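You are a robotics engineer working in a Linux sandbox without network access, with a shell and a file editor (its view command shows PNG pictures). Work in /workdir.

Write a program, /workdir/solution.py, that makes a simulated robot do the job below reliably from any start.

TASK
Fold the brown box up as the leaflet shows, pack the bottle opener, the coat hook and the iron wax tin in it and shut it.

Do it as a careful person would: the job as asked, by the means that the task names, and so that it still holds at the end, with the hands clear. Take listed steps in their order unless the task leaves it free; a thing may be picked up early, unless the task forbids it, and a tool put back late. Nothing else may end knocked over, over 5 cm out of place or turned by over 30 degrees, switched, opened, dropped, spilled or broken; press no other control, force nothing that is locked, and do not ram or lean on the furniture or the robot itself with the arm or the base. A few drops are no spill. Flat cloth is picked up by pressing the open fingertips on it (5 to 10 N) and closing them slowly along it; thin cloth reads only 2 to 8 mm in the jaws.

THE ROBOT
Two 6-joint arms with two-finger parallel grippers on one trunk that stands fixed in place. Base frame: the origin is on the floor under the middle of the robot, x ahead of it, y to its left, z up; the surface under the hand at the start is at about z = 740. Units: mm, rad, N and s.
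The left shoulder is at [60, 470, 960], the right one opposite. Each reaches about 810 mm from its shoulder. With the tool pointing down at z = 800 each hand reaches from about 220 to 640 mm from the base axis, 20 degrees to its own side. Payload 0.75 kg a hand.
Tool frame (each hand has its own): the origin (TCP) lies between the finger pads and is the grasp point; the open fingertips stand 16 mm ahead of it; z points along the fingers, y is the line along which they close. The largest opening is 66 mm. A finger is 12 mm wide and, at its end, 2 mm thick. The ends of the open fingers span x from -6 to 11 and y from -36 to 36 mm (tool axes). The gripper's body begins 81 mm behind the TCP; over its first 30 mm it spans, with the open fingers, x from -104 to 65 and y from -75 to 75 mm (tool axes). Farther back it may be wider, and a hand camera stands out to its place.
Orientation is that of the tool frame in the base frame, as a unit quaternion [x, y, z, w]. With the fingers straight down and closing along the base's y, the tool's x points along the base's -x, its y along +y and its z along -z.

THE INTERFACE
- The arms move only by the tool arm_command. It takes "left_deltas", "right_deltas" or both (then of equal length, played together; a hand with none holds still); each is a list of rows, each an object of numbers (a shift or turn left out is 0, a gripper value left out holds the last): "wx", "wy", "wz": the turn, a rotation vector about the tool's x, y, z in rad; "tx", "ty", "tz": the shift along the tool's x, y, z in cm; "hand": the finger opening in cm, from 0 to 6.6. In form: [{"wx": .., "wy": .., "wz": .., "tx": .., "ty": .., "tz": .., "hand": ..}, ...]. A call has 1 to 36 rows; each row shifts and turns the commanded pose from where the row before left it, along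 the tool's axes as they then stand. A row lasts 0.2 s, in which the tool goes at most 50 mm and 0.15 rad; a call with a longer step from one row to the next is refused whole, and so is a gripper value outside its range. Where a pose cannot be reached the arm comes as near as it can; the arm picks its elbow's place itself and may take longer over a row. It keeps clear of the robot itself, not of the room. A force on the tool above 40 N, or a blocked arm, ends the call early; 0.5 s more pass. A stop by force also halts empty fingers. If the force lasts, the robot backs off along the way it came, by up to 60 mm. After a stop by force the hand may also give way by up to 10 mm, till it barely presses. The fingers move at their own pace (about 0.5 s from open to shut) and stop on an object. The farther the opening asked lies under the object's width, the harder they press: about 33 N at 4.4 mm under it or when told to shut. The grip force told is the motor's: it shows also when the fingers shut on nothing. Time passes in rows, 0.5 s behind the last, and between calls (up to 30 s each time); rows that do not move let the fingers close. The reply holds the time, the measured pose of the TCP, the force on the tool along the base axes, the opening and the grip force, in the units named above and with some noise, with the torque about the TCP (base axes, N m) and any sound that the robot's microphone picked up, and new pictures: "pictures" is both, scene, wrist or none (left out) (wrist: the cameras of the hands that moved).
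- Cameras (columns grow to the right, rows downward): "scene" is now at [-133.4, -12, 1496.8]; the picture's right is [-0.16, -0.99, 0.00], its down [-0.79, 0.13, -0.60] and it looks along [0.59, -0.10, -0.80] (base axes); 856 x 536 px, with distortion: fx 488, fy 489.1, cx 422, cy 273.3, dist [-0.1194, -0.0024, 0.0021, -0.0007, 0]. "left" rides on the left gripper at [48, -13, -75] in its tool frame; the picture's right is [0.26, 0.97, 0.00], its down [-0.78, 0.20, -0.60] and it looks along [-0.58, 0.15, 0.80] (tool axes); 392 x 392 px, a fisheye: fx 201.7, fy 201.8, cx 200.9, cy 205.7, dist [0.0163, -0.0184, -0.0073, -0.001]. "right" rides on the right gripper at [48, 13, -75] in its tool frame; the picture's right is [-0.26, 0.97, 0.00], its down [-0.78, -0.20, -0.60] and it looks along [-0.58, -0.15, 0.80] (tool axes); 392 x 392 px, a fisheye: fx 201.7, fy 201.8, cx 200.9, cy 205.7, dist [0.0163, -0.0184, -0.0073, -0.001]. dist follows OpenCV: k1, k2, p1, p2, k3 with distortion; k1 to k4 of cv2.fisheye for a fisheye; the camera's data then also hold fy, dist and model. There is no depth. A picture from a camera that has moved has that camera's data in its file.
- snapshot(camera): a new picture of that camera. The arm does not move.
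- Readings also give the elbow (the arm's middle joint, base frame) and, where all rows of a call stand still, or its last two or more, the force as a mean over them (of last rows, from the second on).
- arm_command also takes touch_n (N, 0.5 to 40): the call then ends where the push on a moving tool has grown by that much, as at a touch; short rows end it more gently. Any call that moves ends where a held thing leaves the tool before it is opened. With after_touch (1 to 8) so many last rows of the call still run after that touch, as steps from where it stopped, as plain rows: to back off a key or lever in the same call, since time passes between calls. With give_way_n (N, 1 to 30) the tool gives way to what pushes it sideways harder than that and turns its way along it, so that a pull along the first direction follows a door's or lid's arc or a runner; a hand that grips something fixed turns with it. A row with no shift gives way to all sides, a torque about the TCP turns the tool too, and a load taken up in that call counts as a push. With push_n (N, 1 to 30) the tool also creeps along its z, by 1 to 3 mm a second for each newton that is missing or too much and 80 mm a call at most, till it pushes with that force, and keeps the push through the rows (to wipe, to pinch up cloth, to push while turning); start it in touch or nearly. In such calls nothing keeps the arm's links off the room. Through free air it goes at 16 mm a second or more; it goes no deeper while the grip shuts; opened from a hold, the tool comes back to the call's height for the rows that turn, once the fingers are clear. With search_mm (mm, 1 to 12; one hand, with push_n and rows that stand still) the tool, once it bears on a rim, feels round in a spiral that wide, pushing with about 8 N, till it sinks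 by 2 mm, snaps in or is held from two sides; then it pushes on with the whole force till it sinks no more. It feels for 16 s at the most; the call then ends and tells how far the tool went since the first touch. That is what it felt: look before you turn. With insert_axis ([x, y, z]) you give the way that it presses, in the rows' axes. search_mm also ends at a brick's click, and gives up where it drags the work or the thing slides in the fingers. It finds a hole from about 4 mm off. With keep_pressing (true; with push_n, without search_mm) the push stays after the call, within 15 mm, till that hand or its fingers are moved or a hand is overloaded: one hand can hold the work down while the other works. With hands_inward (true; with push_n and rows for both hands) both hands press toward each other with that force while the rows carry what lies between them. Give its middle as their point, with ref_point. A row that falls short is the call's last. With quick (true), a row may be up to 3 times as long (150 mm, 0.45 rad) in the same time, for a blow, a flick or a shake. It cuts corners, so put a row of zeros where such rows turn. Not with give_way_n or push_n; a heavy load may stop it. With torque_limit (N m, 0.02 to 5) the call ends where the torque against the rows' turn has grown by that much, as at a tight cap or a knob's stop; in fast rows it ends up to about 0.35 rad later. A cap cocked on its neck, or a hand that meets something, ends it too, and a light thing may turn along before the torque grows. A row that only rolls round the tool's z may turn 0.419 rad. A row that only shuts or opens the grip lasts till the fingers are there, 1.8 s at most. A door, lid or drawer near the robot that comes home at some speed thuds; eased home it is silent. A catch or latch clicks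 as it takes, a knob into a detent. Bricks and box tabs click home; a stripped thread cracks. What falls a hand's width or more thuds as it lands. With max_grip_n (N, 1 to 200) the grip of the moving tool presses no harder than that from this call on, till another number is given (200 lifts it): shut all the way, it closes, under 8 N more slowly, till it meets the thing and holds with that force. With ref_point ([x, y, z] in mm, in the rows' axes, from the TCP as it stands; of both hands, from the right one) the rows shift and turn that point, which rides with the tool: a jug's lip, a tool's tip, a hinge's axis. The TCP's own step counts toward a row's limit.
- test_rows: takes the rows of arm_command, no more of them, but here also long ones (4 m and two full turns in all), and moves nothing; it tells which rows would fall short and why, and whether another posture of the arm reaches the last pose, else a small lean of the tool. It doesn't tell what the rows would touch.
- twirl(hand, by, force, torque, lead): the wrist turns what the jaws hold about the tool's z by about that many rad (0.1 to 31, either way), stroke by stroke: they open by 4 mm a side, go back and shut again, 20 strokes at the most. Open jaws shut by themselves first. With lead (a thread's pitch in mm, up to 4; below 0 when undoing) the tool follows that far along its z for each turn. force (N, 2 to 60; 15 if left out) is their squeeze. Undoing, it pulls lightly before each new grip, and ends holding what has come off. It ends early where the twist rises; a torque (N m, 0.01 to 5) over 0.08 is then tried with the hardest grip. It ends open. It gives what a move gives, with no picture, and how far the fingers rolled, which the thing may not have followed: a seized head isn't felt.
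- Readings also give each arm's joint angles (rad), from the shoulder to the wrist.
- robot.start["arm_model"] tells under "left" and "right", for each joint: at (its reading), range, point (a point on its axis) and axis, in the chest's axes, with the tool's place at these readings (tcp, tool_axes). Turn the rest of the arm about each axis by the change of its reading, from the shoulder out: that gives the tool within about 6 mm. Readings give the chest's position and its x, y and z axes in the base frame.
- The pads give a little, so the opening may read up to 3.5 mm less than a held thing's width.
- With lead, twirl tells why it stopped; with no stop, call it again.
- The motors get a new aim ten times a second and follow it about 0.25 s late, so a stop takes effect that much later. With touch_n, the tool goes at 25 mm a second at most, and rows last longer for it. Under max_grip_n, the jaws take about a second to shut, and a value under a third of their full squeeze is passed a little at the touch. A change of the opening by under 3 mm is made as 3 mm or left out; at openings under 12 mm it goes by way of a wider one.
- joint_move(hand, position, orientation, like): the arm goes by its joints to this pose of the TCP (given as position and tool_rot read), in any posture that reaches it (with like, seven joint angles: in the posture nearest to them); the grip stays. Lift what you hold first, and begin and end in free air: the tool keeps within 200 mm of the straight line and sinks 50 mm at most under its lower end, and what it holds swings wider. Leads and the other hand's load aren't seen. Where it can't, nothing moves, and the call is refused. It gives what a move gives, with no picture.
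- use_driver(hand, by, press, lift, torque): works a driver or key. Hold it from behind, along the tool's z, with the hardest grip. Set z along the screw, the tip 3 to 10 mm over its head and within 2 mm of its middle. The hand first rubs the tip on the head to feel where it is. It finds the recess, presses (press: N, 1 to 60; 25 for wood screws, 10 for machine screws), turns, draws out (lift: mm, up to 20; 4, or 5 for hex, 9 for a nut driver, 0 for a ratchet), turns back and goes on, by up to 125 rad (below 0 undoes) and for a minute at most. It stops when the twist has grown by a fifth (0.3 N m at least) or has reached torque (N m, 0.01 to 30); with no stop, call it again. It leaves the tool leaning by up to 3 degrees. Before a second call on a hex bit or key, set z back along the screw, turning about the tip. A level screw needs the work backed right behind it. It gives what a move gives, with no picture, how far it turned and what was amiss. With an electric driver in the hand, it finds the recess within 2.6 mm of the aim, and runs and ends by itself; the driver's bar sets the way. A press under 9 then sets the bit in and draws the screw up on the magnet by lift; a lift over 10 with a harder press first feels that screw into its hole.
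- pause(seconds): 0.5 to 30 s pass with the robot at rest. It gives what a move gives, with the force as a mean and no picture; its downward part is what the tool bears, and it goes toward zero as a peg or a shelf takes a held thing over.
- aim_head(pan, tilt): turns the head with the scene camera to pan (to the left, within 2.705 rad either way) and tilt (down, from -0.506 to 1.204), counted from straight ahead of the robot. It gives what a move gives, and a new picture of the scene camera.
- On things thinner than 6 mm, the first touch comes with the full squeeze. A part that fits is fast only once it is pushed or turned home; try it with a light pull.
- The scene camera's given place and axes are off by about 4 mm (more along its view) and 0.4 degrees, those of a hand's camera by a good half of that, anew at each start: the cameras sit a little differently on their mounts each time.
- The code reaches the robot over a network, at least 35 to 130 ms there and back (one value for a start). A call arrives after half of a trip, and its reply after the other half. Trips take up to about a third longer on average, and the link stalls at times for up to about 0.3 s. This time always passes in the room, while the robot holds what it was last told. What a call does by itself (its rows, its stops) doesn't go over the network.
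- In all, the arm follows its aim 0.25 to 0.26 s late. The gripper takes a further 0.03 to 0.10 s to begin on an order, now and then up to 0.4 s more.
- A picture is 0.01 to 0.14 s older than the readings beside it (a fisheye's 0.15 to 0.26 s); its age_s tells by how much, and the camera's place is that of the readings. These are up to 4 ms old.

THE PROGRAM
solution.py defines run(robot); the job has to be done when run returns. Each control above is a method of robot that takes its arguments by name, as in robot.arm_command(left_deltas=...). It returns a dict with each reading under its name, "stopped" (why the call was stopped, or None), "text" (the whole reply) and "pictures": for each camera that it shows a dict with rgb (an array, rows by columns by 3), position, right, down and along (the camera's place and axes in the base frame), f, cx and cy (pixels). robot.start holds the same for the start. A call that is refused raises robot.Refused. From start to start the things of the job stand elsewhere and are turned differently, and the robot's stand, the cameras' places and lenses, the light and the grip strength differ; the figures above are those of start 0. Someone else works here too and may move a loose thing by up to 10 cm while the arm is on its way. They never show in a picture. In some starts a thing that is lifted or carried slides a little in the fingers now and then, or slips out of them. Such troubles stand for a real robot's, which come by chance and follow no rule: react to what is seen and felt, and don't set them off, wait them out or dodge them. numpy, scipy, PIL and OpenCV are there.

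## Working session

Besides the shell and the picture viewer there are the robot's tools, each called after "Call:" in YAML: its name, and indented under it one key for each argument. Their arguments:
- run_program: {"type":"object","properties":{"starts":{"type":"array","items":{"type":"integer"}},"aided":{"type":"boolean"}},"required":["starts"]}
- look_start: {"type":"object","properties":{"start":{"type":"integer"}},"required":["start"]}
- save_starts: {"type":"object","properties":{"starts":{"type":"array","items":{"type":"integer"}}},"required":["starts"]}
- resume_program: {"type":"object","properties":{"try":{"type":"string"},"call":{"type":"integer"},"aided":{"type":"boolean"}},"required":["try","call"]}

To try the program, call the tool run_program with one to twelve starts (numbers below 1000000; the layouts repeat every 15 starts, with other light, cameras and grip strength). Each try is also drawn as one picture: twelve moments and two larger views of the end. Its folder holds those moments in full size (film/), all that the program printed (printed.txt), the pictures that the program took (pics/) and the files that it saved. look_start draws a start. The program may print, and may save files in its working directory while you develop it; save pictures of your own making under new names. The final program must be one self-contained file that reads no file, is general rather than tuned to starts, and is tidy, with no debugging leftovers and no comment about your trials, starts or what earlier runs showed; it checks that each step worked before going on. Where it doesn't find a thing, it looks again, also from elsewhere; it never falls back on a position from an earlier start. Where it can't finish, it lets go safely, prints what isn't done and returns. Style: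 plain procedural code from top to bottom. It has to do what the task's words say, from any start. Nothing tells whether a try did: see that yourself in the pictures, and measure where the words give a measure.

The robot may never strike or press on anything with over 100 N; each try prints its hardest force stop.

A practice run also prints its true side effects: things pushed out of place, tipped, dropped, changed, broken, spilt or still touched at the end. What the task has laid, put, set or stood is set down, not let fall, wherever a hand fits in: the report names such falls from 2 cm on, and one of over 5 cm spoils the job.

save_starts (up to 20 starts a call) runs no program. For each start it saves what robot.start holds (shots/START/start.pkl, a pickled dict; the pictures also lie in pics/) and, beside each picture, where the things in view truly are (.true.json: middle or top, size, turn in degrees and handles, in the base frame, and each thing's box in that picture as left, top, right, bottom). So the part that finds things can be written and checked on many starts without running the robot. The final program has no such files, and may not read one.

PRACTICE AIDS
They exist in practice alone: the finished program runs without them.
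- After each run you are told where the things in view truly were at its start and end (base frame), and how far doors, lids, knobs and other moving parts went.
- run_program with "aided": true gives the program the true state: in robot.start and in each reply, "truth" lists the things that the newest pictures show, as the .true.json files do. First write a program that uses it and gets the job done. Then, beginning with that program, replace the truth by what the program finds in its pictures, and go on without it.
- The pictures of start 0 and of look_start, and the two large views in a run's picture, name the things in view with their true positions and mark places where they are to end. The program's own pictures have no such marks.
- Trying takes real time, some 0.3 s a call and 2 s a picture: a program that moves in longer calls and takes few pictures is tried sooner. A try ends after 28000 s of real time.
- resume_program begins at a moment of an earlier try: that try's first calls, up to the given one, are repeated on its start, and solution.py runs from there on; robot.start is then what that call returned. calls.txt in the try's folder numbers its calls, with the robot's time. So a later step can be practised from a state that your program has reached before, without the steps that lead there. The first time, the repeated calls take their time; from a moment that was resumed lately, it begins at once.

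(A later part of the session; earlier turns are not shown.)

```bash
mkdir -p /workdir/dev; cd /workdir; cat > dev/base.py <<'EOF'
import numpy as np, cv2, json, pickle
from scipy.spatial.transform import Rotation as Rot
from PIL import Image
np.set_printoptions(precision=1, suppress=True, linewidth=200)
DOWN = np.diag([-1., 1., -1.])
def Rz(d): return Rot.from_euler('z', d, degrees=True).as_matrix()
def Ry(d): return Rot.from_euler('y', d, degrees=True).as_matrix()
def Rx(d): return Rot.from_euler('x', d, degrees=True).as_matrix()
class S: pass
def init(robot):
    S.robot = robot; S.last = robot.start
    S.cmd = {h: meas(h) for h in ('left', 'right')}
def meas(h, r=None):
    r = r or S.last
    return np.array(r[h + '_position'], float), Rot.from_quat(r[h + '_tool_rot']).as_matrix()
def rows_to(p0, R0, p1, R1, step=40, turn=0.14, n=None):
    rv = Rot.from_matrix(R0.T @ R1).as_rotvec()
    n = n or max(1, int(np.ceil(max(np.linalg.norm(p1 - p0) / step, np.linalg.norm(rv) / turn))))
    out = []
    for i in range(n):
        R = R0 @ Rot.from_rotvec(rv * i / n).as_matrix()
        t = R.T @ (p1 - p0) / n / 10
        out.append(dict(zip(('wx', 'wy', 'wz', 'tx', 'ty', 'tz'), map(float, [*(rv / n), *t]))))
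    return out
def go(h, p, R=None, hand=None, step=40, **kw):
    p0, R0 = S.cmd[h]
    R = R0 if R is None else R
    p = np.array(p, float)
    rows = rows_to(p0, R0, p, R, step)
    if hand is not None: rows[0]['hand'] = hand / 10
    while rows:
        part, rows = rows[:36], rows[36:]
        S.last = S.robot.arm_command(**{h + '_deltas': part}, **kw)
    S.cmd[h] = (p, R)
    pm, Rm = meas(h)
    print(h, 'cmd', p, 'got', pm, 'rot err', np.degrees(Rot.from_matrix(Rm @ R.T).as_rotvec()), 'F', S.last[h + '_contact_force'], 'stop', S.last['stopped'])
    return S.last
EOF
cat dev/base.py > solution.py; cat >> solution.py <<'EOF'
def run(robot):
    init(robot)
    r = go('left', [300, 450, 1050], Rz(0) @ DOWN)
    print(r['text'])
    go('right', [300, -450, 1050], Rz(0) @ DOWN, pictures='scene')
    r = robot.aim_head(pan=0.15, tilt=0.65)
    print(r['text'])
    go('left', [480, 150, 900], Ry(-35) @ DOWN, pictures='both')
    go('left', [560, 150, 850], Ry(-35) @ DOWN, pictures='wrist')
    go('left', [560, 220, 870], Ry(-35) @ DOWN, pictures='wrist')
    go('left', [560, 80, 870], Ry(-35) @ DOWN, pictures='wrist')
EOF
```

```text
(no output)
```

Call:
run_program:
  starts: [0]
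  aided: true

```text
start 0: the program ran to its end; ended at 12 s after 7 calls; force stops 0; side effects: none; picture: runs/002_start0/film.png
truly, at the start (base frame, mm): brown box middle [433.0, 10.0, 741.0], turned -1.0 degrees; bottle opener middle [263.0, -197.0, 748.0], turned 95.0 degrees; brown box inside top [433.0, 11.0, 743.0], turned -1.0 degrees; coat hook middle [492.0, -203.0, 749.0], turned 150.0 degrees; iron wax tin middle [345.0, -226.0, 749.0], turned 75.0 degrees; brown box left side middle [317.0, 11.0, 741.0], turned to 0.0 degrees (shut 90.0, open 0.0); brown box left front ear middle [316.0, -92.0, 741.0], turned to -0.0 degrees (shut 90.0, open 0.0); brown box left back ear middle [318.0, 111.0, 741.0], turned to 0.0 degrees (shut 90.0, open 0.0); brown box front wall middle [432.0, -92.0, 741.0], turned to -0.0 degrees (shut 90.0, open 0.0); brown box back wall middle [434.0, 111.0, 741.0], turned to -0.0 degrees (shut 90.0, open 0.0); brown box wall top middle [431.0, -120.0, 741.0], turned to -0.0 degrees (shut 90.0, open 0.0); brown box inner wall middle [431.0, -147.0, 741.0], turned to -0.0 degrees (shut 90.0, open 0.0); brown box right side middle [549.0, 8.0, 741.0], turned to 0.0 degrees (shut 90.0, open 0.0); brown box left lid wing middle [329.0, 211.0, 741.0], turned to 0.0 degrees (shut 90.0, open 0.0); brown box right front ear middle [548.0, -94.0, 741.0], turned to -0.0 degrees (shut 90.0, open 0.0); brown box lid middle [435.0, 207.0, 741.0], turned to 0.0 degrees (shut 90.0, open 0.0)
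truly, at the end (base frame, mm): brown box middle [433.0, 10.0, 741.0], turned -1.0 degrees; bottle opener middle [263.0, -197.0, 748.0], turned 95.0 degrees; brown box inside top [433.0, 11.0, 743.0], turned -1.0 degrees; coat hook middle [492.0, -203.0, 749.0], turned 150.0 degrees; iron wax tin middle [345.0, -226.0, 749.0], turned 75.0 degrees; brown box right back ear middle [550.0, 109.0, 741.0], turned to 0.0 degrees (shut 90.0, open 0.0); brown box right side middle [549.0, 8.0, 741.0], turned to 0.0 degrees (shut 90.0, open 0.0); brown box back wall middle [434.0, 111.0, 741.0], turned to -0.0 degrees (shut 90.0, open 0.0); leaflet middle [718.0, 166.0, 873.0], turned -93.0 degrees; brown box right lid wing middle [540.0, 209.0, 741.0], turned to 0.0 degrees (shut 90.0, open 0.0); brown box right front ear middle [548.0, -94.0, 741.0], turned to -0.0 degrees (shut 90.0, open 0.0); brown box lid middle [435.0, 207.0, 741.0], turned to 0.0 degrees (shut 90.0, open 0.0); brown box front wall middle [432.0, -92.0, 741.0], turned to -0.0 degrees (shut 90.0, open 0.0); brown box wall top middle [431.0, -120.0, 741.0], turned to -0.0 degrees (shut 90.0, open 0.0); brown box left back ear middle [318.0, 111.0, 741.0], turned to 0.0 degrees (shut 90.0, open 0.0); brown box left side middle [317.0, 11.0, 741.0], turned to 0.0 degrees (shut 90.0, open 0.0)
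truly, parts that move: brown box left side turns from 90 (shut) to 0 (open) degrees: 0 at the start, 0 to 0 on the way, 0 at the end; brown box left front ear turns from 90 (shut) to 0 (open) degrees: -0 at the start, -0 to -0 on the way, -0 at the end; brown box left back ear turns from 90 (shut) to 0 (open) degrees: 0 at the start, 0 to 0 on the way, 0 at the end; brown box front wall turns from 90 (shut) to 0 (open) degrees: -0 at the start, -0 to -0 on the way, -0 at the end; brown box back wall turns from 90 (shut) to 0 (open) degrees: -0 at the start, -0 to -0 on the way, -0 at the end; brown box wall top turns from 90 (shut) to 0 (open) degrees: -0 at the start, -0 to -0 on the way, -0 at the end; brown box inner wall turns from 90 (shut) to 0 (open) degrees: -0 at the start, -0 to -0 on the way, -0 at the end; brown box right side turns from 90 (shut) to 0 (open) degrees: 0 at the start, 0 to 0 on the way, 0 at the end
left cmd [ 300.  450. 1050.] got [ 300.7  449.9 1047.5] rot err [-1.  -0.3  0.1] F [4.0, 0.0, 1.0] stop None
time: 3.0
left_position: [300.7, 449.9, 1047.5]
left_tool_rot: [-0.001, 1.0, -0.009, 0.003]
left_contact_force: [4.0, 0.0, 1.0]
left_ft_torque: [0.05, -0.06, 0.05]
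left_finger_gap: 66.1
left_gripper_force: 0.1
left_joint angles: [0.068, -0.391, 0.0, 2.004, 0.019, 1.522, 0.068]
left_elbow: [1.0, 474.0, 1260.0]
right_position: [417.2, -318.3, 1058.5]
right_tool_rot: [0.0, 1.0, -0.004, -0.01]
right_contact_force: [-2.3, -1.4, -0.9]
right_ft_torque: [0.09, -0.08, 0.04]
right_finger_gap: 66.1
right_gripper_force: 0.0
right_joint angles: [0.401, 0.112, 0.0, 1.436, 0.0, 1.616, 0.4]
right_elbow: [145.1, -433.9, 1252.1]
left joints allow a turn about the tool's z of: [2.967, -2.967]
chest position: [-0.0, -0.1, 960.1]
chest axes: [[1.0, 0.0, 0.0], [0.0, 1.0, 0.0], [0.0, 0.0, 1.0]]
head pan, tilt: [-0.162, 0.93]
right cmd [ 300. -450. 1050.] got [ 302.3 -448.2 1049.8] rot err [ 0.3 -0.2 -0.1] F [3.1, 1.2, 2.4] stop None
time: 6.0
left_position: [300.2, 449.7, 1047.2]
left_tool_rot: [0.0, 1.0, -0.009, 0.002]
left_contact_force: [3.6, -0.8, 0.9]
left_ft_torque: [0.01, -0.08, 0.04]
left_finger_gap: 66.1
left_gripper_force: 0.1
left_joint angles: [0.068, -0.391, 0.0, 2.005, 0.019, 1.524, 0.066]
left_elbow: [1.0, 474.0, 1260.0]
right_position: [301.2, -448.3, 1049.5]
right_tool_rot: [0.0, 1.0, 0.003, 0.002]
right_contact_force: [3.4, 0.8, 2.1]
right_ft_torque: [0.02, 0.03, -0.03]
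right_finger_gap: 66.1
right_gripper_force: 0.1
right_joint angles: [0.084, -0.389, 0.0, 1.995, 0.007, 1.532, 0.082]
right_elbow: [2.1, -475.1, 1260.0]
chest position: [-0.0, -0.1, 960.1]
chest axes: [[1.0, 0.0, 0.0], [0.0, 1.0, 0.0], [0.0, 0.0, 1.0]]
head pan, tilt: [0.15, 0.649]
left cmd [480. 150. 900.] got [476.6 155.3 901.5] rot err [-0.2  0.4  0.3] F [-2.6, 4.1, -0.1] stop None
left cmd [560. 150. 850.] got [555.6 150.7 851.6] rot err [-0.3  0.3  0.1] F [-5.3, 5.2, 0.4] stop None
left cmd [560. 220. 870.] got [559.6 219.5 862. ] rot err [-0.2  0.8  0.4] F [4.9, -3.7, -3.0] stop None
left cmd [560.  80. 870.] got [557.6  81.4 871.4] rot err [-0.3  0.2  0. ] F [-6.1, 6.6, 0.6] stop None
```

```bash
cd /workdir; ls -R runs/002_start0; cat runs/002_start0/calls.txt
```

```text
runs/002_start0:
calls.txt
film
film.png
pics
printed.txt
solution.py

runs/002_start0/film:
00_0s.png
01_0s.png
02_5s.png
03_5s.png
04_5s.png
05_6s.png
06_6s.png
07_9s.png
08_9s.png
09_9s.png
10_12s.png
11_12s.png

runs/002_start0/pics:
000_left.json
000_left.png
000_right.json
000_right.png
000_scene.json
000_scene.png
002_scene.json
002_scene.png
003_scene.json
003_scene.png
004_left.json
004_left.png
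004_scene.json
004_scene.png
005_left.json
005_left.png
006_left.json
006_left.png
007_left.json
007_left.png
1 3.0 s arm_command
2 4.7 s arm_command
3 6.0 s aim_head
4 8.7 s arm_command
5 9.9 s arm_command
6 11.0 s arm_command
7 12.4 s arm_command
```

View /workdir/runs/002_start0/film.png

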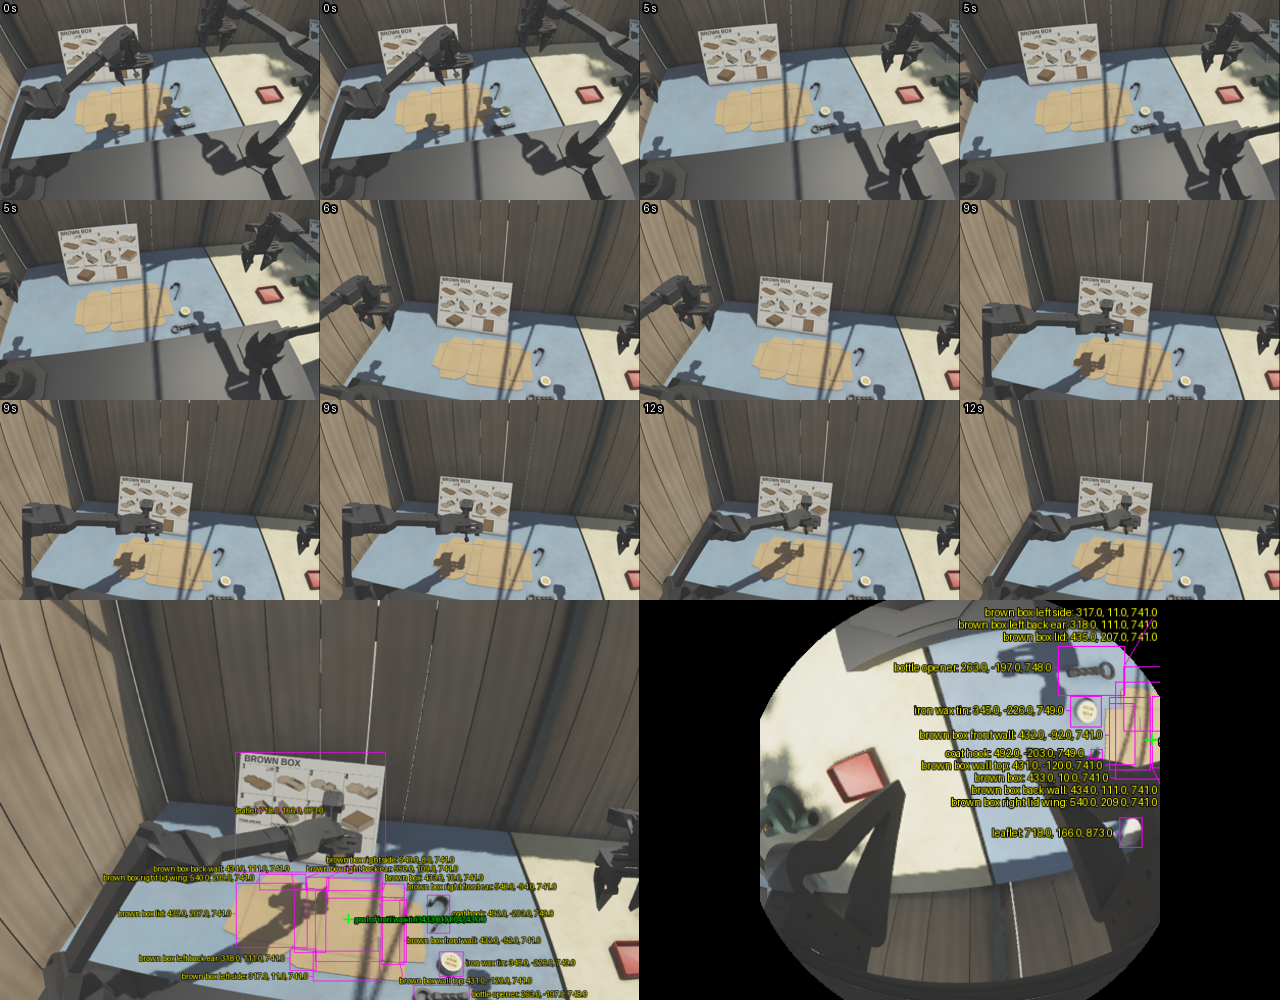

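```bash
cd /workdir; python3 -c "
from PIL import Image
d='runs/002_start0/pics/'
W=Image.new('RGB',(1568,1568))
for j,n in enumerate(['004_left','005_left','006_left','007_left']):
    W.paste(Image.open(d+n+'.png').rotate(180).resize((784,784),Image.LANCZOS),((j%2)*784,(j//2)*784))
W.save('pics/a.png')
Image.open(d+'003_scene.png').crop((290,180,580,380)).resize((1450,1000),Image.LANCZOS).save('pics/b.png')
"
```

```text
(no output)
```

View /workdir/pics/a.png

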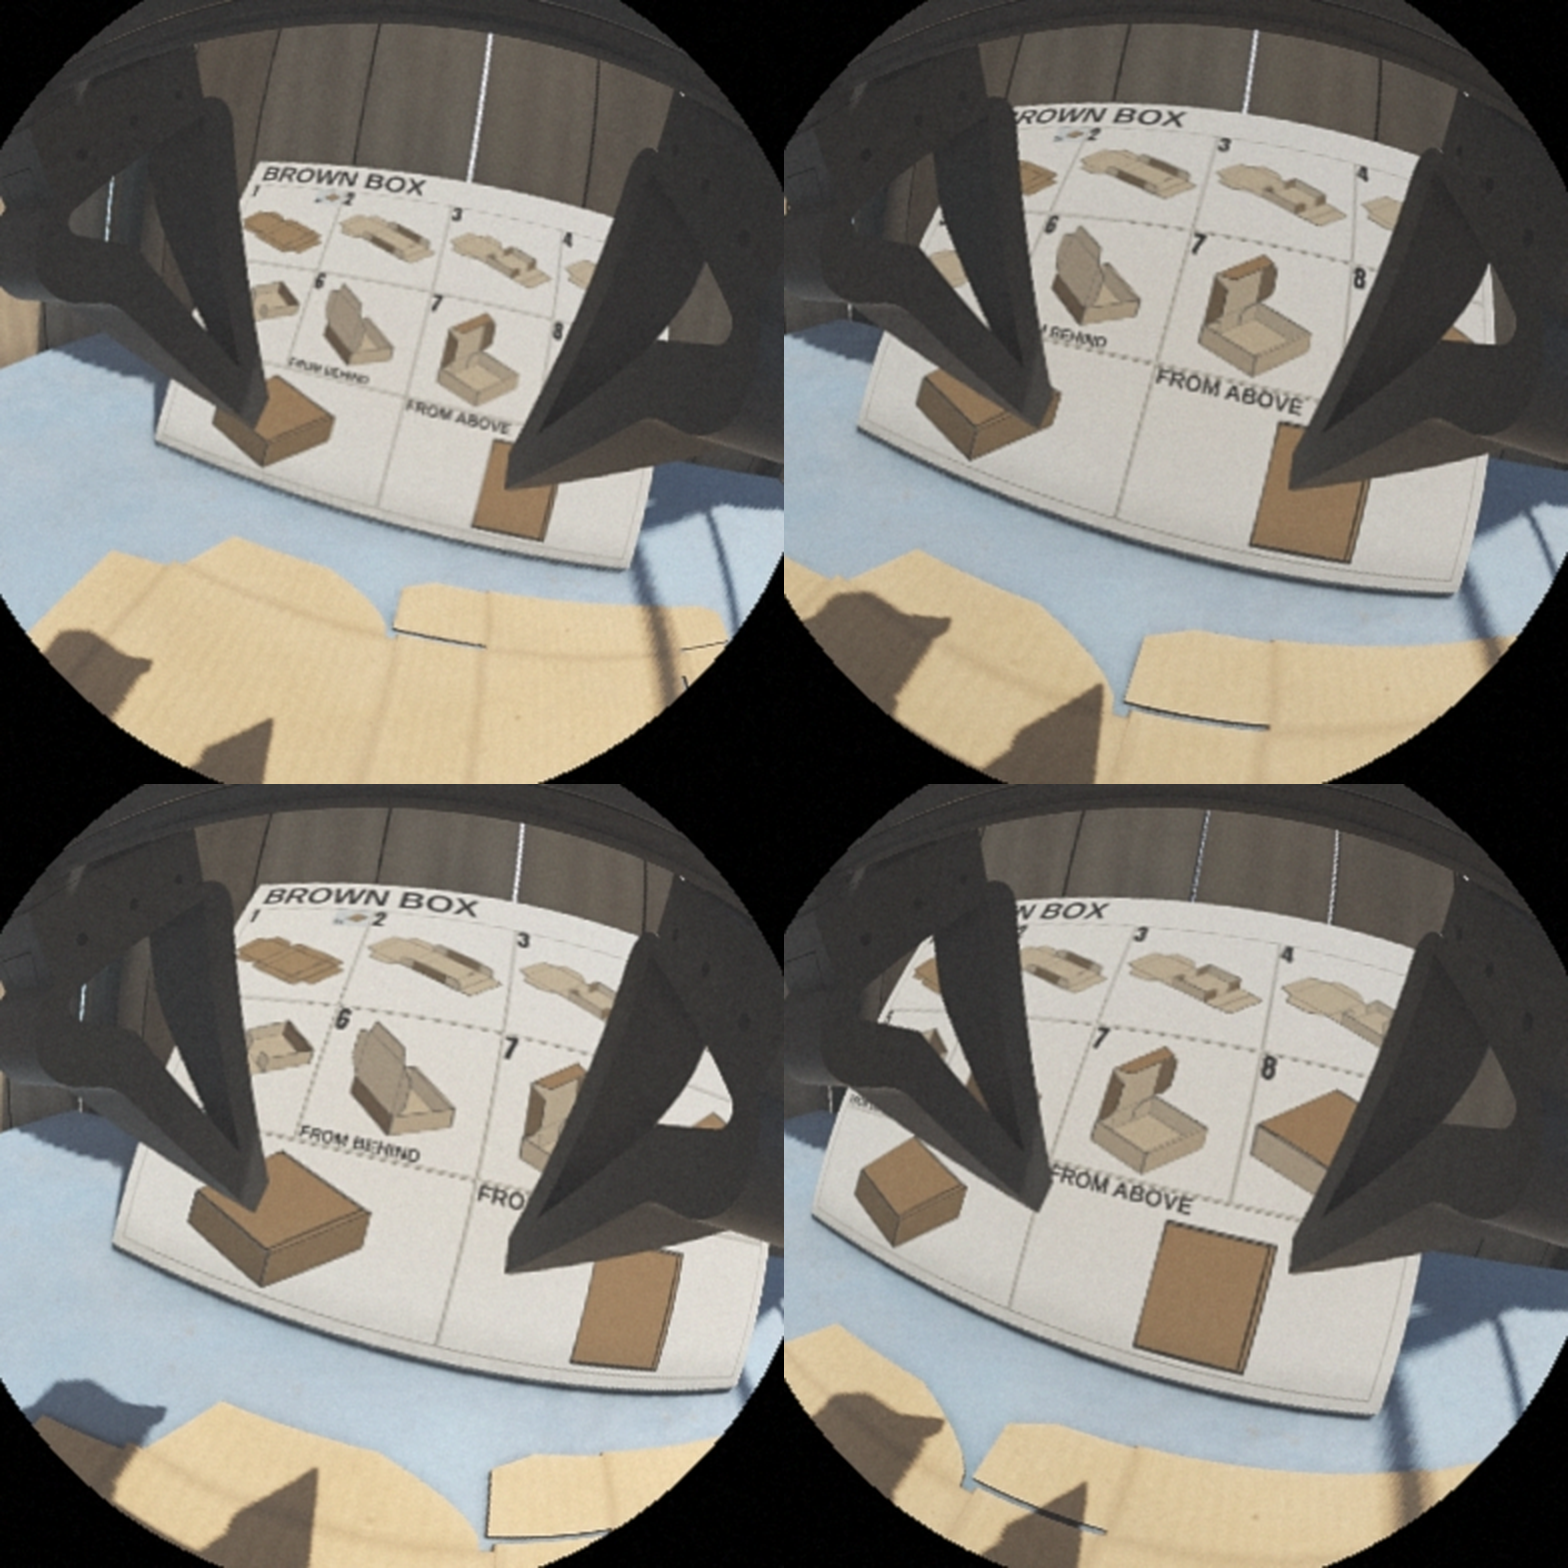

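View /workdir/pics/b.png

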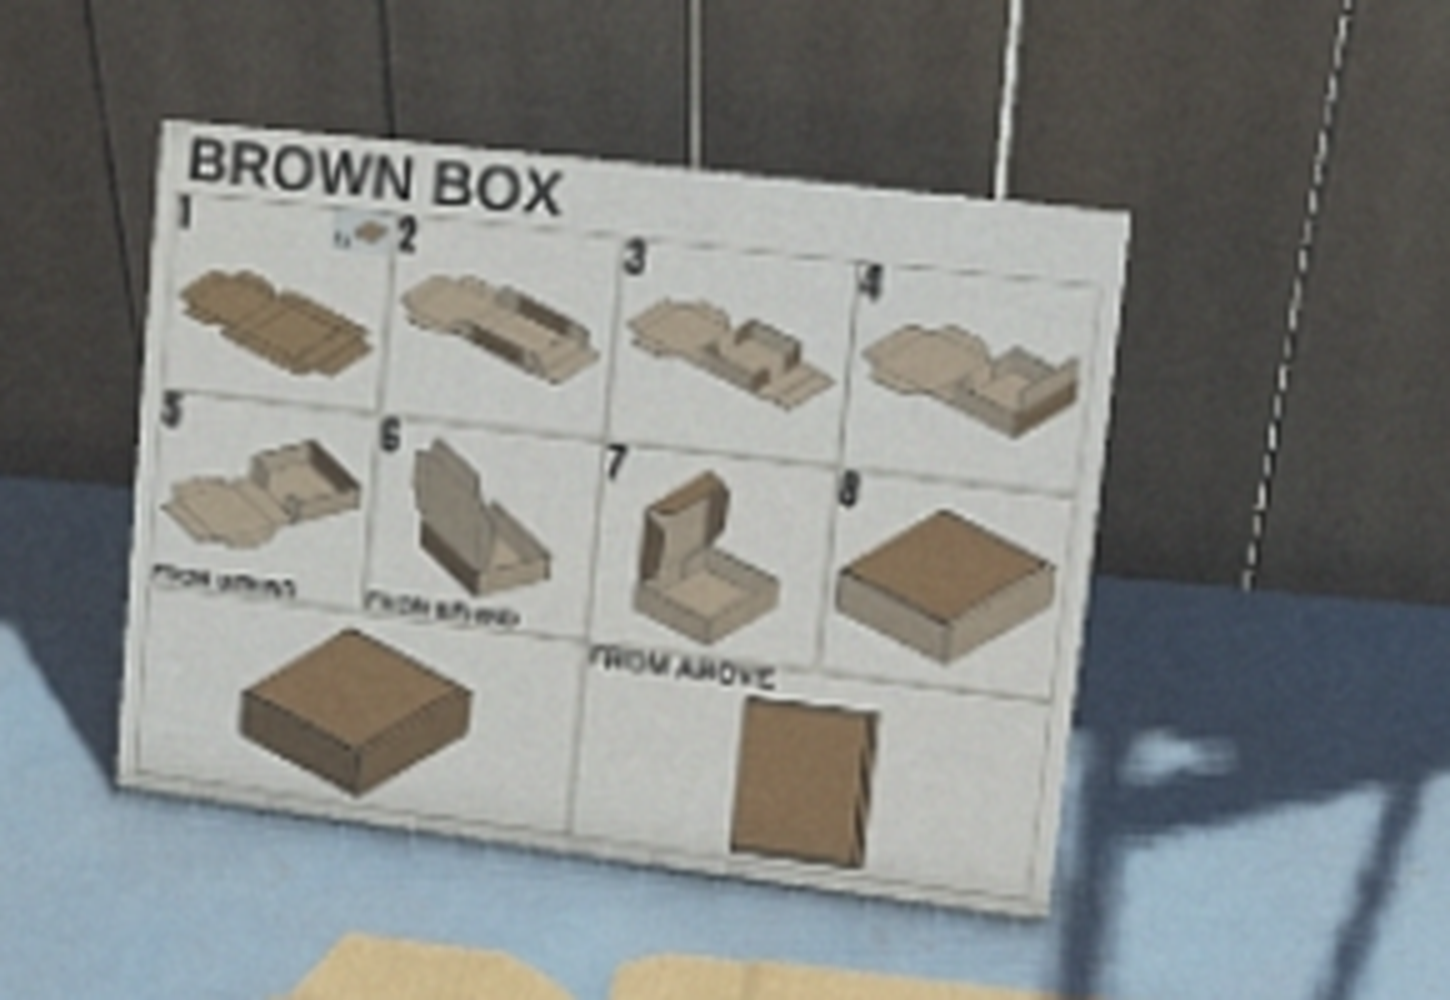

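```bash
cd /workdir; cat dev/base.py > solution.py; cat >> solution.py <<'EOF'
def run(robot):
    init(robot)
    go('right', [300, -450, 1050], Rz(0) @ DOWN)
    robot.aim_head(pan=0.0, tilt=0.9)
    go('left', [560, 150, 950], Ry(-35) @ DOWN)
    for y in (260, 190, 120, 50):
        go('left', [640, y, 915], Ry(-35) @ DOWN, pictures='wrist')
    go('left', [560, 150, 950], Ry(-35) @ DOWN)
    for x, y in ((430, 280), (350, 250), (350, 120), (350, -50), (430, -120), (520, -50), (520, 120), (520, 250)):
        go('left', [x+40, y, 810], Rz(-15) @ Ry(20) @ DOWN, pictures='wrist')
    go('left', [450, 80, 950], Rz(-15) @ Ry(20) @ DOWN, pictures='wrist')
    go('left', [350, 100, 1000], DOWN)
    go('right', [380, -150, 1000], Rz(90) @ Ry(-54) @ DOWN, pictures='both')
    go('right', [350, -50, 970], Rz(90) @ Ry(-54) @ DOWN, pictures='both')
    go('left', [350, 100, 1000], DOWN, hand=0, pictures='wrist')
    robot.snapshot(camera='right')
    go('left', [350, 100, 1000], Rz(-90) @ DOWN, hand=0)
    robot.snapshot(camera='right')
    go('left', [350, 100, 1000], Rz(-90) @ DOWN, hand=66)
    robot.snapshot(camera='right')
EOF
```

```text
(no output)
```

Call:
run_program:
  starts: [0]

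```text
start 0: the program ran to its end; ended at 37 s after 26 calls; force stops 0; side effects: none; picture: runs/003_start0/film.png
truly, at the start (base frame, mm): brown box middle [433.0, 10.0, 741.0], turned -1.0 degrees; bottle opener middle [263.0, -197.0, 748.0], turned 95.0 degrees; brown box inside top [433.0, 11.0, 743.0], turned -1.0 degrees; coat hook middle [492.0, -203.0, 749.0], turned 150.0 degrees; iron wax tin middle [345.0, -226.0, 749.0], turned 75.0 degrees; brown box left side middle [317.0, 11.0, 741.0], turned to 0.0 degrees (shut 90.0, open 0.0); brown box left front ear middle [316.0, -92.0, 741.0], turned to -0.0 degrees (shut 90.0, open 0.0); brown box left back ear middle [318.0, 111.0, 741.0], turned to 0.0 degrees (shut 90.0, open 0.0); brown box front wall middle [432.0, -92.0, 741.0], turned to -0.0 degrees (shut 90.0, open 0.0); brown box back wall middle [434.0, 111.0, 741.0], turned to -0.0 degrees (shut 90.0, open 0.0); brown box wall top middle [431.0, -120.0, 741.0], turned to -0.0 degrees (shut 90.0, open 0.0); brown box inner wall middle [431.0, -147.0, 741.0], turned to -0.0 degrees (shut 90.0, open 0.0); brown box right side middle [549.0, 8.0, 741.0], turned to 0.0 degrees (shut 90.0, open 0.0); brown box left lid wing middle [329.0, 211.0, 741.0], turned to 0.0 degrees (shut 90.0, open 0.0); brown box right front ear middle [548.0, -94.0, 741.0], turned to -0.0 degrees (shut 90.0, open 0.0); brown box lid middle [435.0, 207.0, 741.0], turned to 0.0 degrees (shut 90.0, open 0.0)
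truly, at the end (base frame, mm): brown box middle [433.0, 10.0, 741.0], turned -1.0 degrees; bottle opener middle [263.0, -197.0, 748.0], turned 95.0 degrees; brown box inside top [433.0, 11.0, 743.0], turned -1.0 degrees; coat hook middle [492.0, -203.0, 749.0], turned 150.0 degrees; iron wax tin middle [345.0, -226.0, 749.0], turned 75.0 degrees; brown box left front ear middle [316.0, -92.0, 741.0], turned to -0.0 degrees (shut 90.0, open 0.0); brown box left side middle [317.0, 11.0, 741.0], turned to 0.0 degrees (shut 90.0, open 0.0); brown box front wall middle [432.0, -92.0, 741.0], turned to -0.0 degrees (shut 90.0, open 0.0); brown box wall top middle [431.0, -120.0, 741.0], turned to -0.0 degrees (shut 90.0, open 0.0); brown box inner wall middle [431.0, -147.0, 741.0], turned to -0.0 degrees (shut 90.0, open 0.0); brown box left back ear middle [318.0, 111.0, 741.0], turned to 0.0 degrees (shut 90.0, open 0.0); brown box left lid wing middle [329.0, 211.0, 741.0], turned to 0.0 degrees (shut 90.0, open 0.0); brown box back wall middle [434.0, 111.0, 741.0], turned to -0.0 degrees (shut 90.0, open 0.0); brown box right front ear middle [548.0, -94.0, 741.0], turned to -0.0 degrees (shut 90.0, open 0.0); brown box right side middle [549.0, 8.0, 741.0], turned to 0.0 degrees (shut 90.0, open 0.0); brown box lid middle [435.0, 207.0, 741.0], turned to 0.0 degrees (shut 90.0, open 0.0)
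truly, parts that move: brown box left side turns from 90 (shut) to 0 (open) degrees: 0 at the start, 0 to 0 on the way, 0 at the end; brown box left front ear turns from 90 (shut) to 0 (open) degrees: -0 at the start, -0 to -0 on the way, -0 at the end; brown box left back ear turns from 90 (shut) to 0 (open) degrees: 0 at the start, 0 to 0 on the way, 0 at the end; brown box front wall turns from 90 (shut) to 0 (open) degrees: -0 at the start, -0 to -0 on the way, -0 at the end; brown box back wall turns from 90 (shut) to 0 (open) degrees: -0 at the start, -0 to -0 on the way, -0 at the end; brown box wall top turns from 90 (shut) to 0 (open) degrees: -0 at the start, -0 to -0 on the way, -0 at the end; brown box inner wall turns from 90 (shut) to 0 (open) degrees: -0 at the start, -0 to -0 on the way, -0 at the end; brown box right side turns from 90 (shut) to 0 (open) degrees: 0 at the start, 0 to 0 on the way, 0 at the end
right cmd [ 300. -450. 1050.] got [ 302.1 -447.8 1050.5] rot err [ 0.2 -0.2  0. ] F [3.8, 0.9, 1.9] stop None
left cmd [560. 150. 950.] got [557.9 149.5 943.5] rot err [-0.3  1.2  0.1] F [5.8, -4.3, 0.7] stop None
left cmd [640. 260. 915.] got [635.9 261.9 914. ] rot err [-0.5  0.9  0.6] F [-6.8, 2.5, 0.0] stop None
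left cmd [640. 190. 915.] got [635.3 189.3 914.8] rot err [-0.6  0.7 -0.3] F [-7.3, 5.0, -0.6] stop None
left cmd [640. 120. 915.] got [636.8 118.8 914.6] rot err [-0.4  0.6 -0.4] F [-9.2, 7.0, -0.5] stop None
left cmd [640.  50. 915.] got [638.9 101.7 915.3] rot err [-0.4  0.4  0.5] F [-2.5, 3.8, 0.8] stop None
left cmd [560. 150. 950.] got [558.4 198.1 941. ] rot err [-0.1  1.  -0.1] F [5.6, -4.8, -0.9] stop None
left cmd [470. 280. 810.] got [466.3 328.1 810. ] rot err [-0.7 -0.  -0.1] F [-6.4, 1.6, 0.8] stop None
left cmd [390. 250. 810.] got [390.3 299.  804.4] rot err [-0.6  0.5 -0.3] F [5.3, -2.0, -2.2] stop None
left cmd [390. 120. 810.] got [387.7 170.6 813.6] rot err [-0.6 -0.2 -0.3] F [-5.7, 4.8, 1.4] stop None
left cmd [390. -50. 810.] got [390.9  32.2 811.8] rot err [-0.3 -0.1 -0.3] F [-5.0, 6.6, 1.5] stop None
left cmd [ 470. -120.  810.] got [390.9  32.1 811.9] rot err [-0.3 -0.1 -0.3] F [-6.2, 6.1, 0.2] stop None
left cmd [560. -50. 810.] got [418.2  58.1 803.8] rot err [-0.2  0.1  0.7] F [6.0, -5.3, -0.8] stop None
left cmd [560. 120. 810.] got [415.4 225.2 802. ] rot err [-0.6  0.5  0.5] F [6.2, -4.8, -1.9] stop None
left cmd [560. 250. 810.] got [414.5 353.8 801.6] rot err [-1.1  0.3  0.5] F [6.3, -2.0, -1.0] stop None
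left cmd [450.  80. 950.] got [304.1 191.6 941.3] rot err [-0.2  0.4 -0.1] F [0.2, -0.4, -3.2] stop None
left cmd [ 350.  100. 1000.] got [208.  209.4 997.7] rot err [-0.8 -0.3  0.1] F [3.0, -3.4, 2.1] stop None
right cmd [ 380. -150. 1000.] got [ 379.8 -155.3  998.3] rot err [-0.7 -0.1 -0.8] F [-4.1, -1.4, 0.4] stop None
right cmd [350. -50. 970.] got [348.8 -54.3 968.2] rot err [-0.5 -0.5  0.2] F [-3.0, -4.7, 0.5] stop None
left cmd [ 350.  100. 1000.] got [207.3 210.8 997.1] rot err [-0.6 -0.7  0.1] F [1.1, -2.1, 0.8] stop None
left cmd [ 350.  100. 1000.] got [205.4 210.  997. ] rot err [-0.7 -0.6  0.3] F [1.5, -2.2, -0.1] stop None
left cmd [ 350.  100. 1000.] got [205.7 211.  997.1] rot err [-0.4 -0.6  0.2] F [0.8, -0.7, 0.2] stop None
```

```bash
cd /workdir; cat > dev/mont.py <<'EOF'
import sys,glob,os
from PIL import Image, ImageDraw
# usage: mont.py out cols scale files...   (hand pictures are turned upright)
out,cols,sc=sys.argv[1],int(sys.argv[2]),float(sys.argv[3])
ims=[]
for f in sys.argv[4:]:
    crop=None
    if ':' in f:
        f,c=f.split(':'); crop=tuple(map(int,c.split(',')))
    im=Image.open(f).convert('RGB')
    if crop: im=im.crop(crop)
    if f.endswith(('left.png','right.png')): im=im.rotate(180)
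    im=im.resize((int(im.width*sc),int(im.height*sc)),Image.LANCZOS)
    ImageDraw.Draw(im).text((3,3),os.path.basename(f)[:-4],fill=(255,255,0))
    ims.append(im)
w=max(i.width for i in ims);h=max(i.height for i in ims)
W=Image.new('RGB',(w*cols,h*((len(ims)+cols-1)//cols)))
for j,im in enumerate(ims): W.paste(im,((j%cols)*w,(j//cols)*h))
W.save(out)
EOF
ls runs/003_start0/pics/*.png | tr '\n' ' '; d=runs/003_start0/pics; python3 dev/mont.py pics/a.png 2 2 $d/00[4567]_left.png;  python3 dev/mont.py pics/b.png 3 1.4 $d/009_left.png $d/01[0-7]_left.png; python3 dev/mont.py pics/c.png 2 2 $d/020_right.png $d/022_right.png $d/024_right.png $d/026_right.png
```

```text
runs/003_start0/pics/000_left.png runs/003_start0/pics/000_right.png runs/003_start0/pics/000_scene.png runs/003_start0/pics/002_scene.png runs/003_start0/pics/004_left.png runs/003_start0/pics/005_left.png runs/003_start0/pics/006_left.png runs/003_start0/pics/008_left.png runs/003_start0/pics/010_left.png runs/003_start0/pics/011_left.png runs/003_start0/pics/013_left.png runs/003_start0/pics/014_left.png runs/003_start0/pics/015_left.png runs/003_start0/pics/016_left.png runs/003_start0/pics/018_left.png runs/003_start0/pics/019_left.png runs/003_start0/pics/020_left.png runs/003_start0/pics/023_right.png runs/003_start0/pics/023_scene.png runs/003_start0/pics/024_right.png runs/003_start0/pics/024_scene.png runs/003_start0/pics/025_left.png runs/003_start0/pics/026_right.png runs/003_start0/pics/028_right.png runs/003_start0/pics/031_right.png Traceback (most recent call last):
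  File "/workdir/dev/mont.py", line 10, in <module>
    im=Image.open(f).convert('RGB')
       ~~~~~~~~~~^^^
    fp = builtins.open(filename, "rb")
FileNotFoundError: [Errno 2] No such file or directory: 'runs/003_start0/pics/009_left.png'
Traceback (most recent call last):
  File "/workdir/dev/mont.py", line 10, in <module>
    im=Image.open(f).convert('RGB')
       ~~~~~~~~~~^^^
FileNotFoundError: [Errno 2] No such file or directory: 'runs/003_start0/pics/020_right.png'
```

View /workdir/pics/a.png

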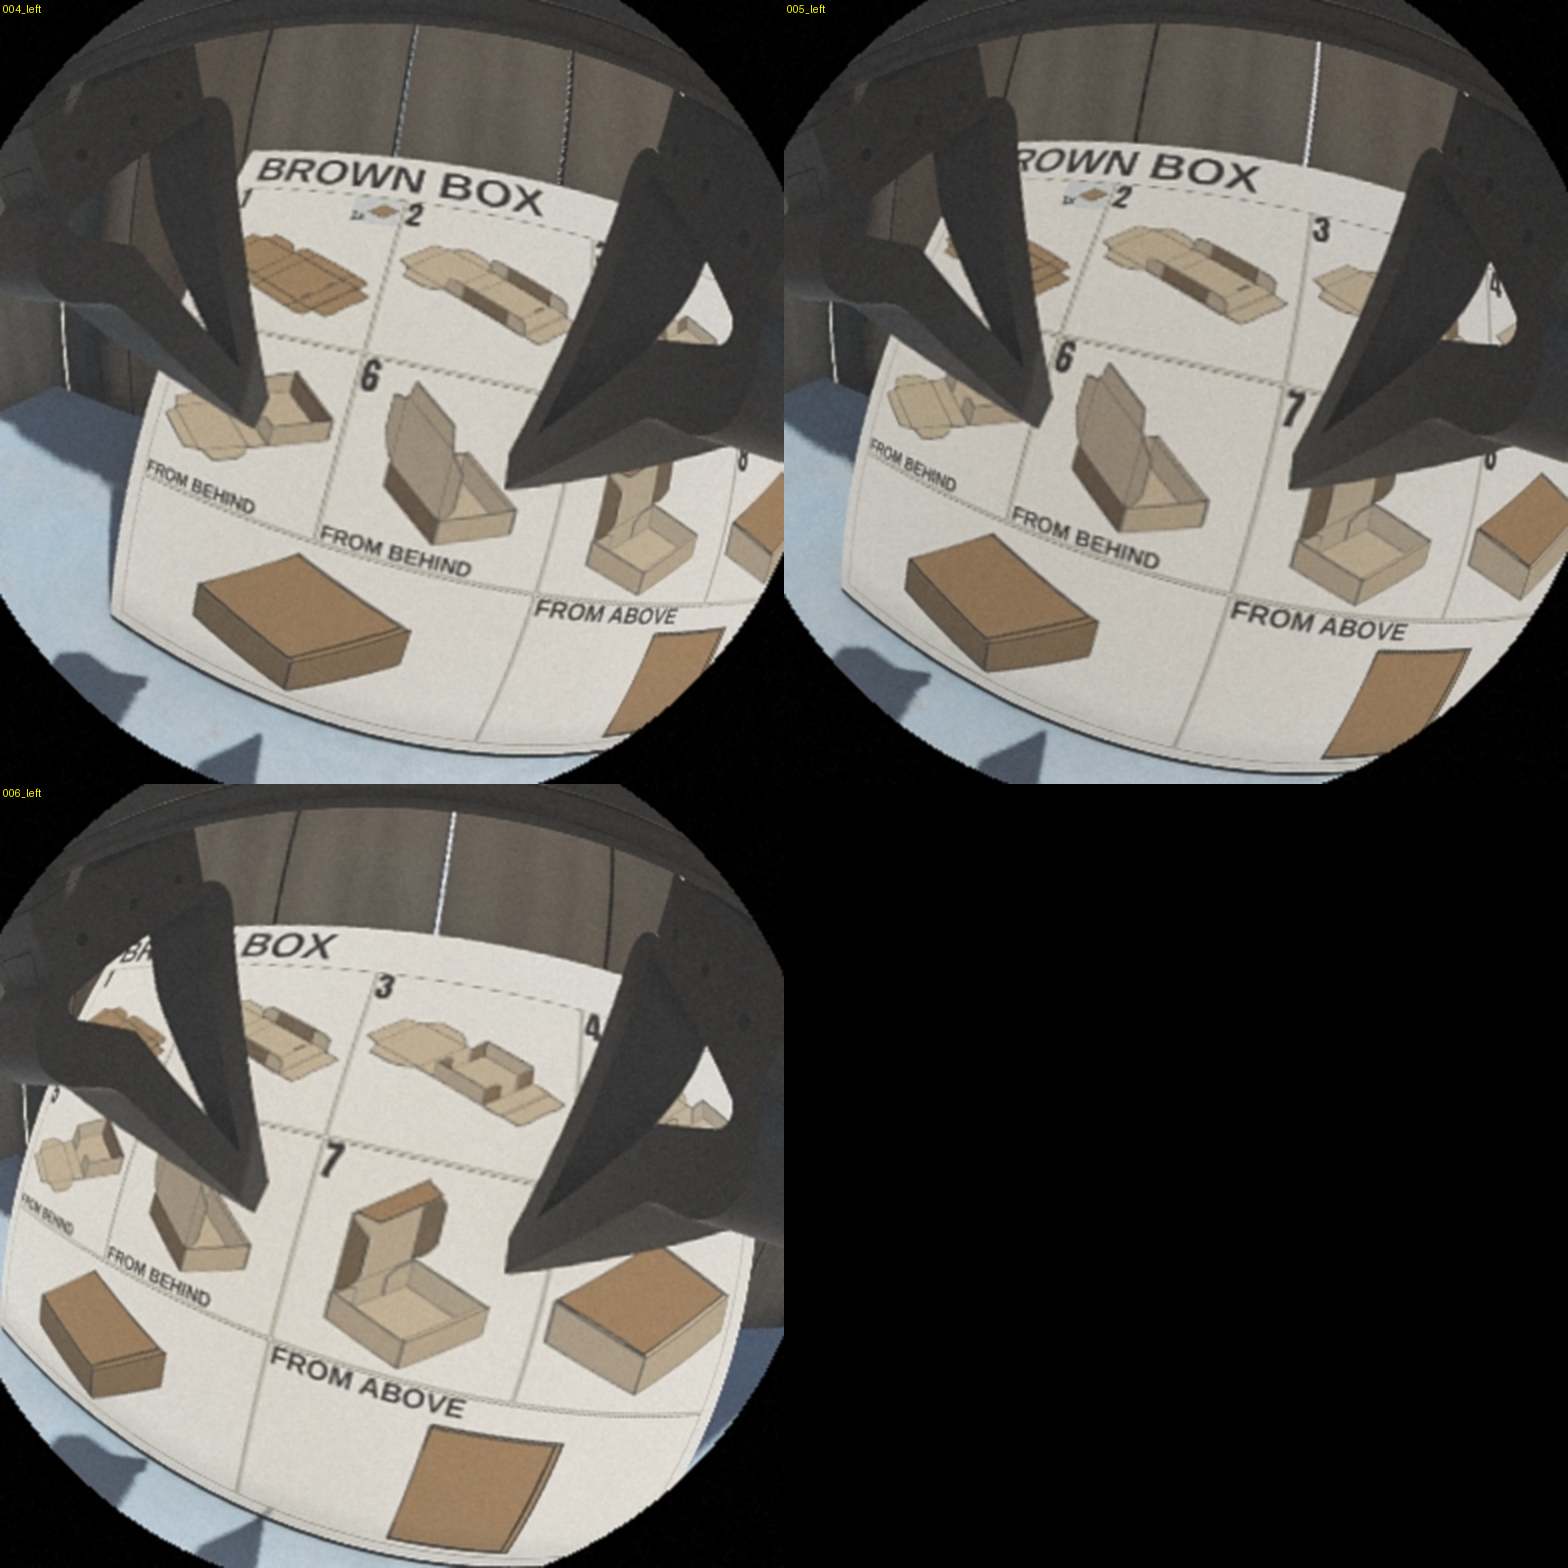

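View /workdir/pics/b.png

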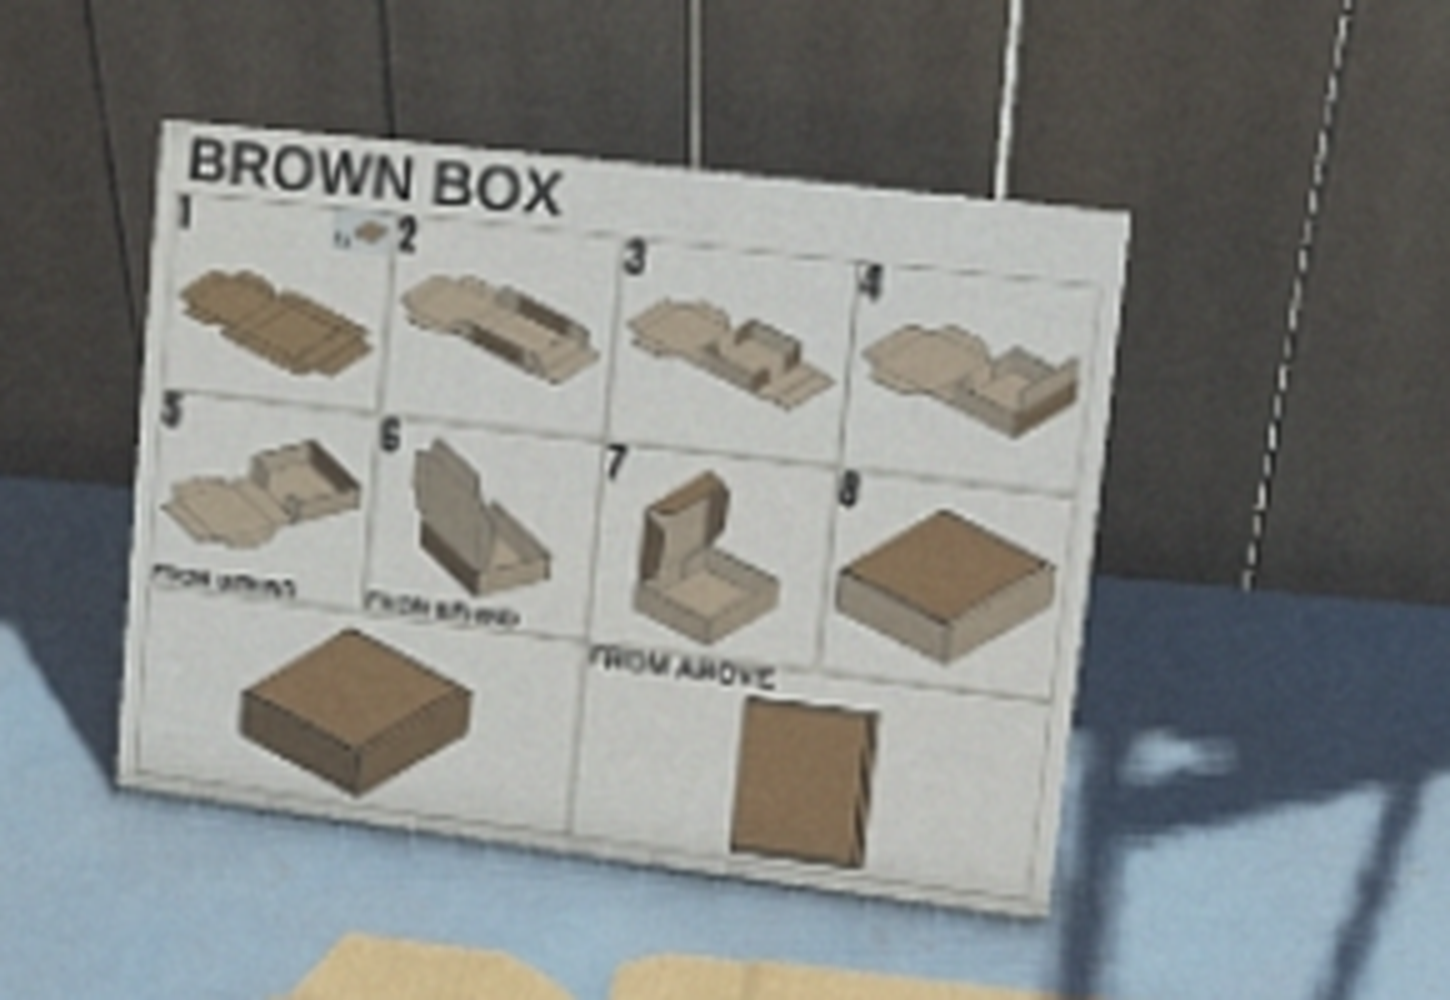

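```bash
cd /workdir; cat > dev/cam.py <<'EOF'
import numpy as np, cv2, json
from PIL import Image
def load(path):
    c=json.load(open(path[:-4]+'.json'))
    c={k:(np.array(v) if isinstance(v,list) else v) for k,v in c.items()}
    c['rgb']=np.array(Image.open(path).convert('RGB')); return c
def project(c,P):
    A=np.stack([c['right'],c['down'],c['along']])
    q=(np.asarray(P,float)-c['position'])@A.T
    x,y,z=q[...,0],q[...,1],q[...,2]
    k=c['dist']
    if c['model']=='fisheye':
        r=np.hypot(x,y)+1e-9; t=np.arctan2(r,z); t2=t*t
        s=t*(1+t2*(k[0]+t2*(k[1]+t2*(k[2]+t2*k[3]))))/r
        u,v=x*s,y*s
    else:
        x,y=x/z,y/z; r2=x*x+y*y; g=1+r2*(k[0]+r2*(k[1]+r2*k[4]))
        u=x*g+2*k[2]*x*y+k[3]*(r2+2*x*x); v=y*g+k[2]*(r2+2*y*y)+2*k[3]*x*y
    return np.stack([c['f']*u+c['cx'],c['fy']*v+c['cy']],-1)
def rectify(c,centre,yaw,ur,vr,s=1.0,z=743):
    # image: columns = -v (lid at left), rows = -u (far side up)
    u,v=np.meshgrid(np.arange(ur[1],ur[0],-1/s),np.arange(vr[1],vr[0],-1/s),indexing='ij')
    a=np.radians(yaw)
    P=np.stack([centre[0]+u*np.cos(a)-v*np.sin(a),centre[1]+u*np.sin(a)+v*np.cos(a),u*0+z],-1)
    m=project(c,P).astype(np.float32)
    return cv2.remap(c['rgb'],m[...,0],m[...,1],cv2.INTER_CUBIC)
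EOF
python3 -c "
import sys; sys.path.insert(0,'dev')
from cam import *
d='runs/003_start0/pics/'
a=rectify(load(d+'002_scene.png'),(433,9.6),-0.7,(-170,170),(-210,340),2.5)
Image.fromarray(a).save('pics/b.png')
"; d=runs/003_start0/pics; python3 dev/mont.py pics/c.png 3 1.3 $d/02[3468]_right.png $d/031_right.png $d/025_left.png $d/014_left.png $d/016_left.png $d/020_left.png
```

```text
(no output)
```

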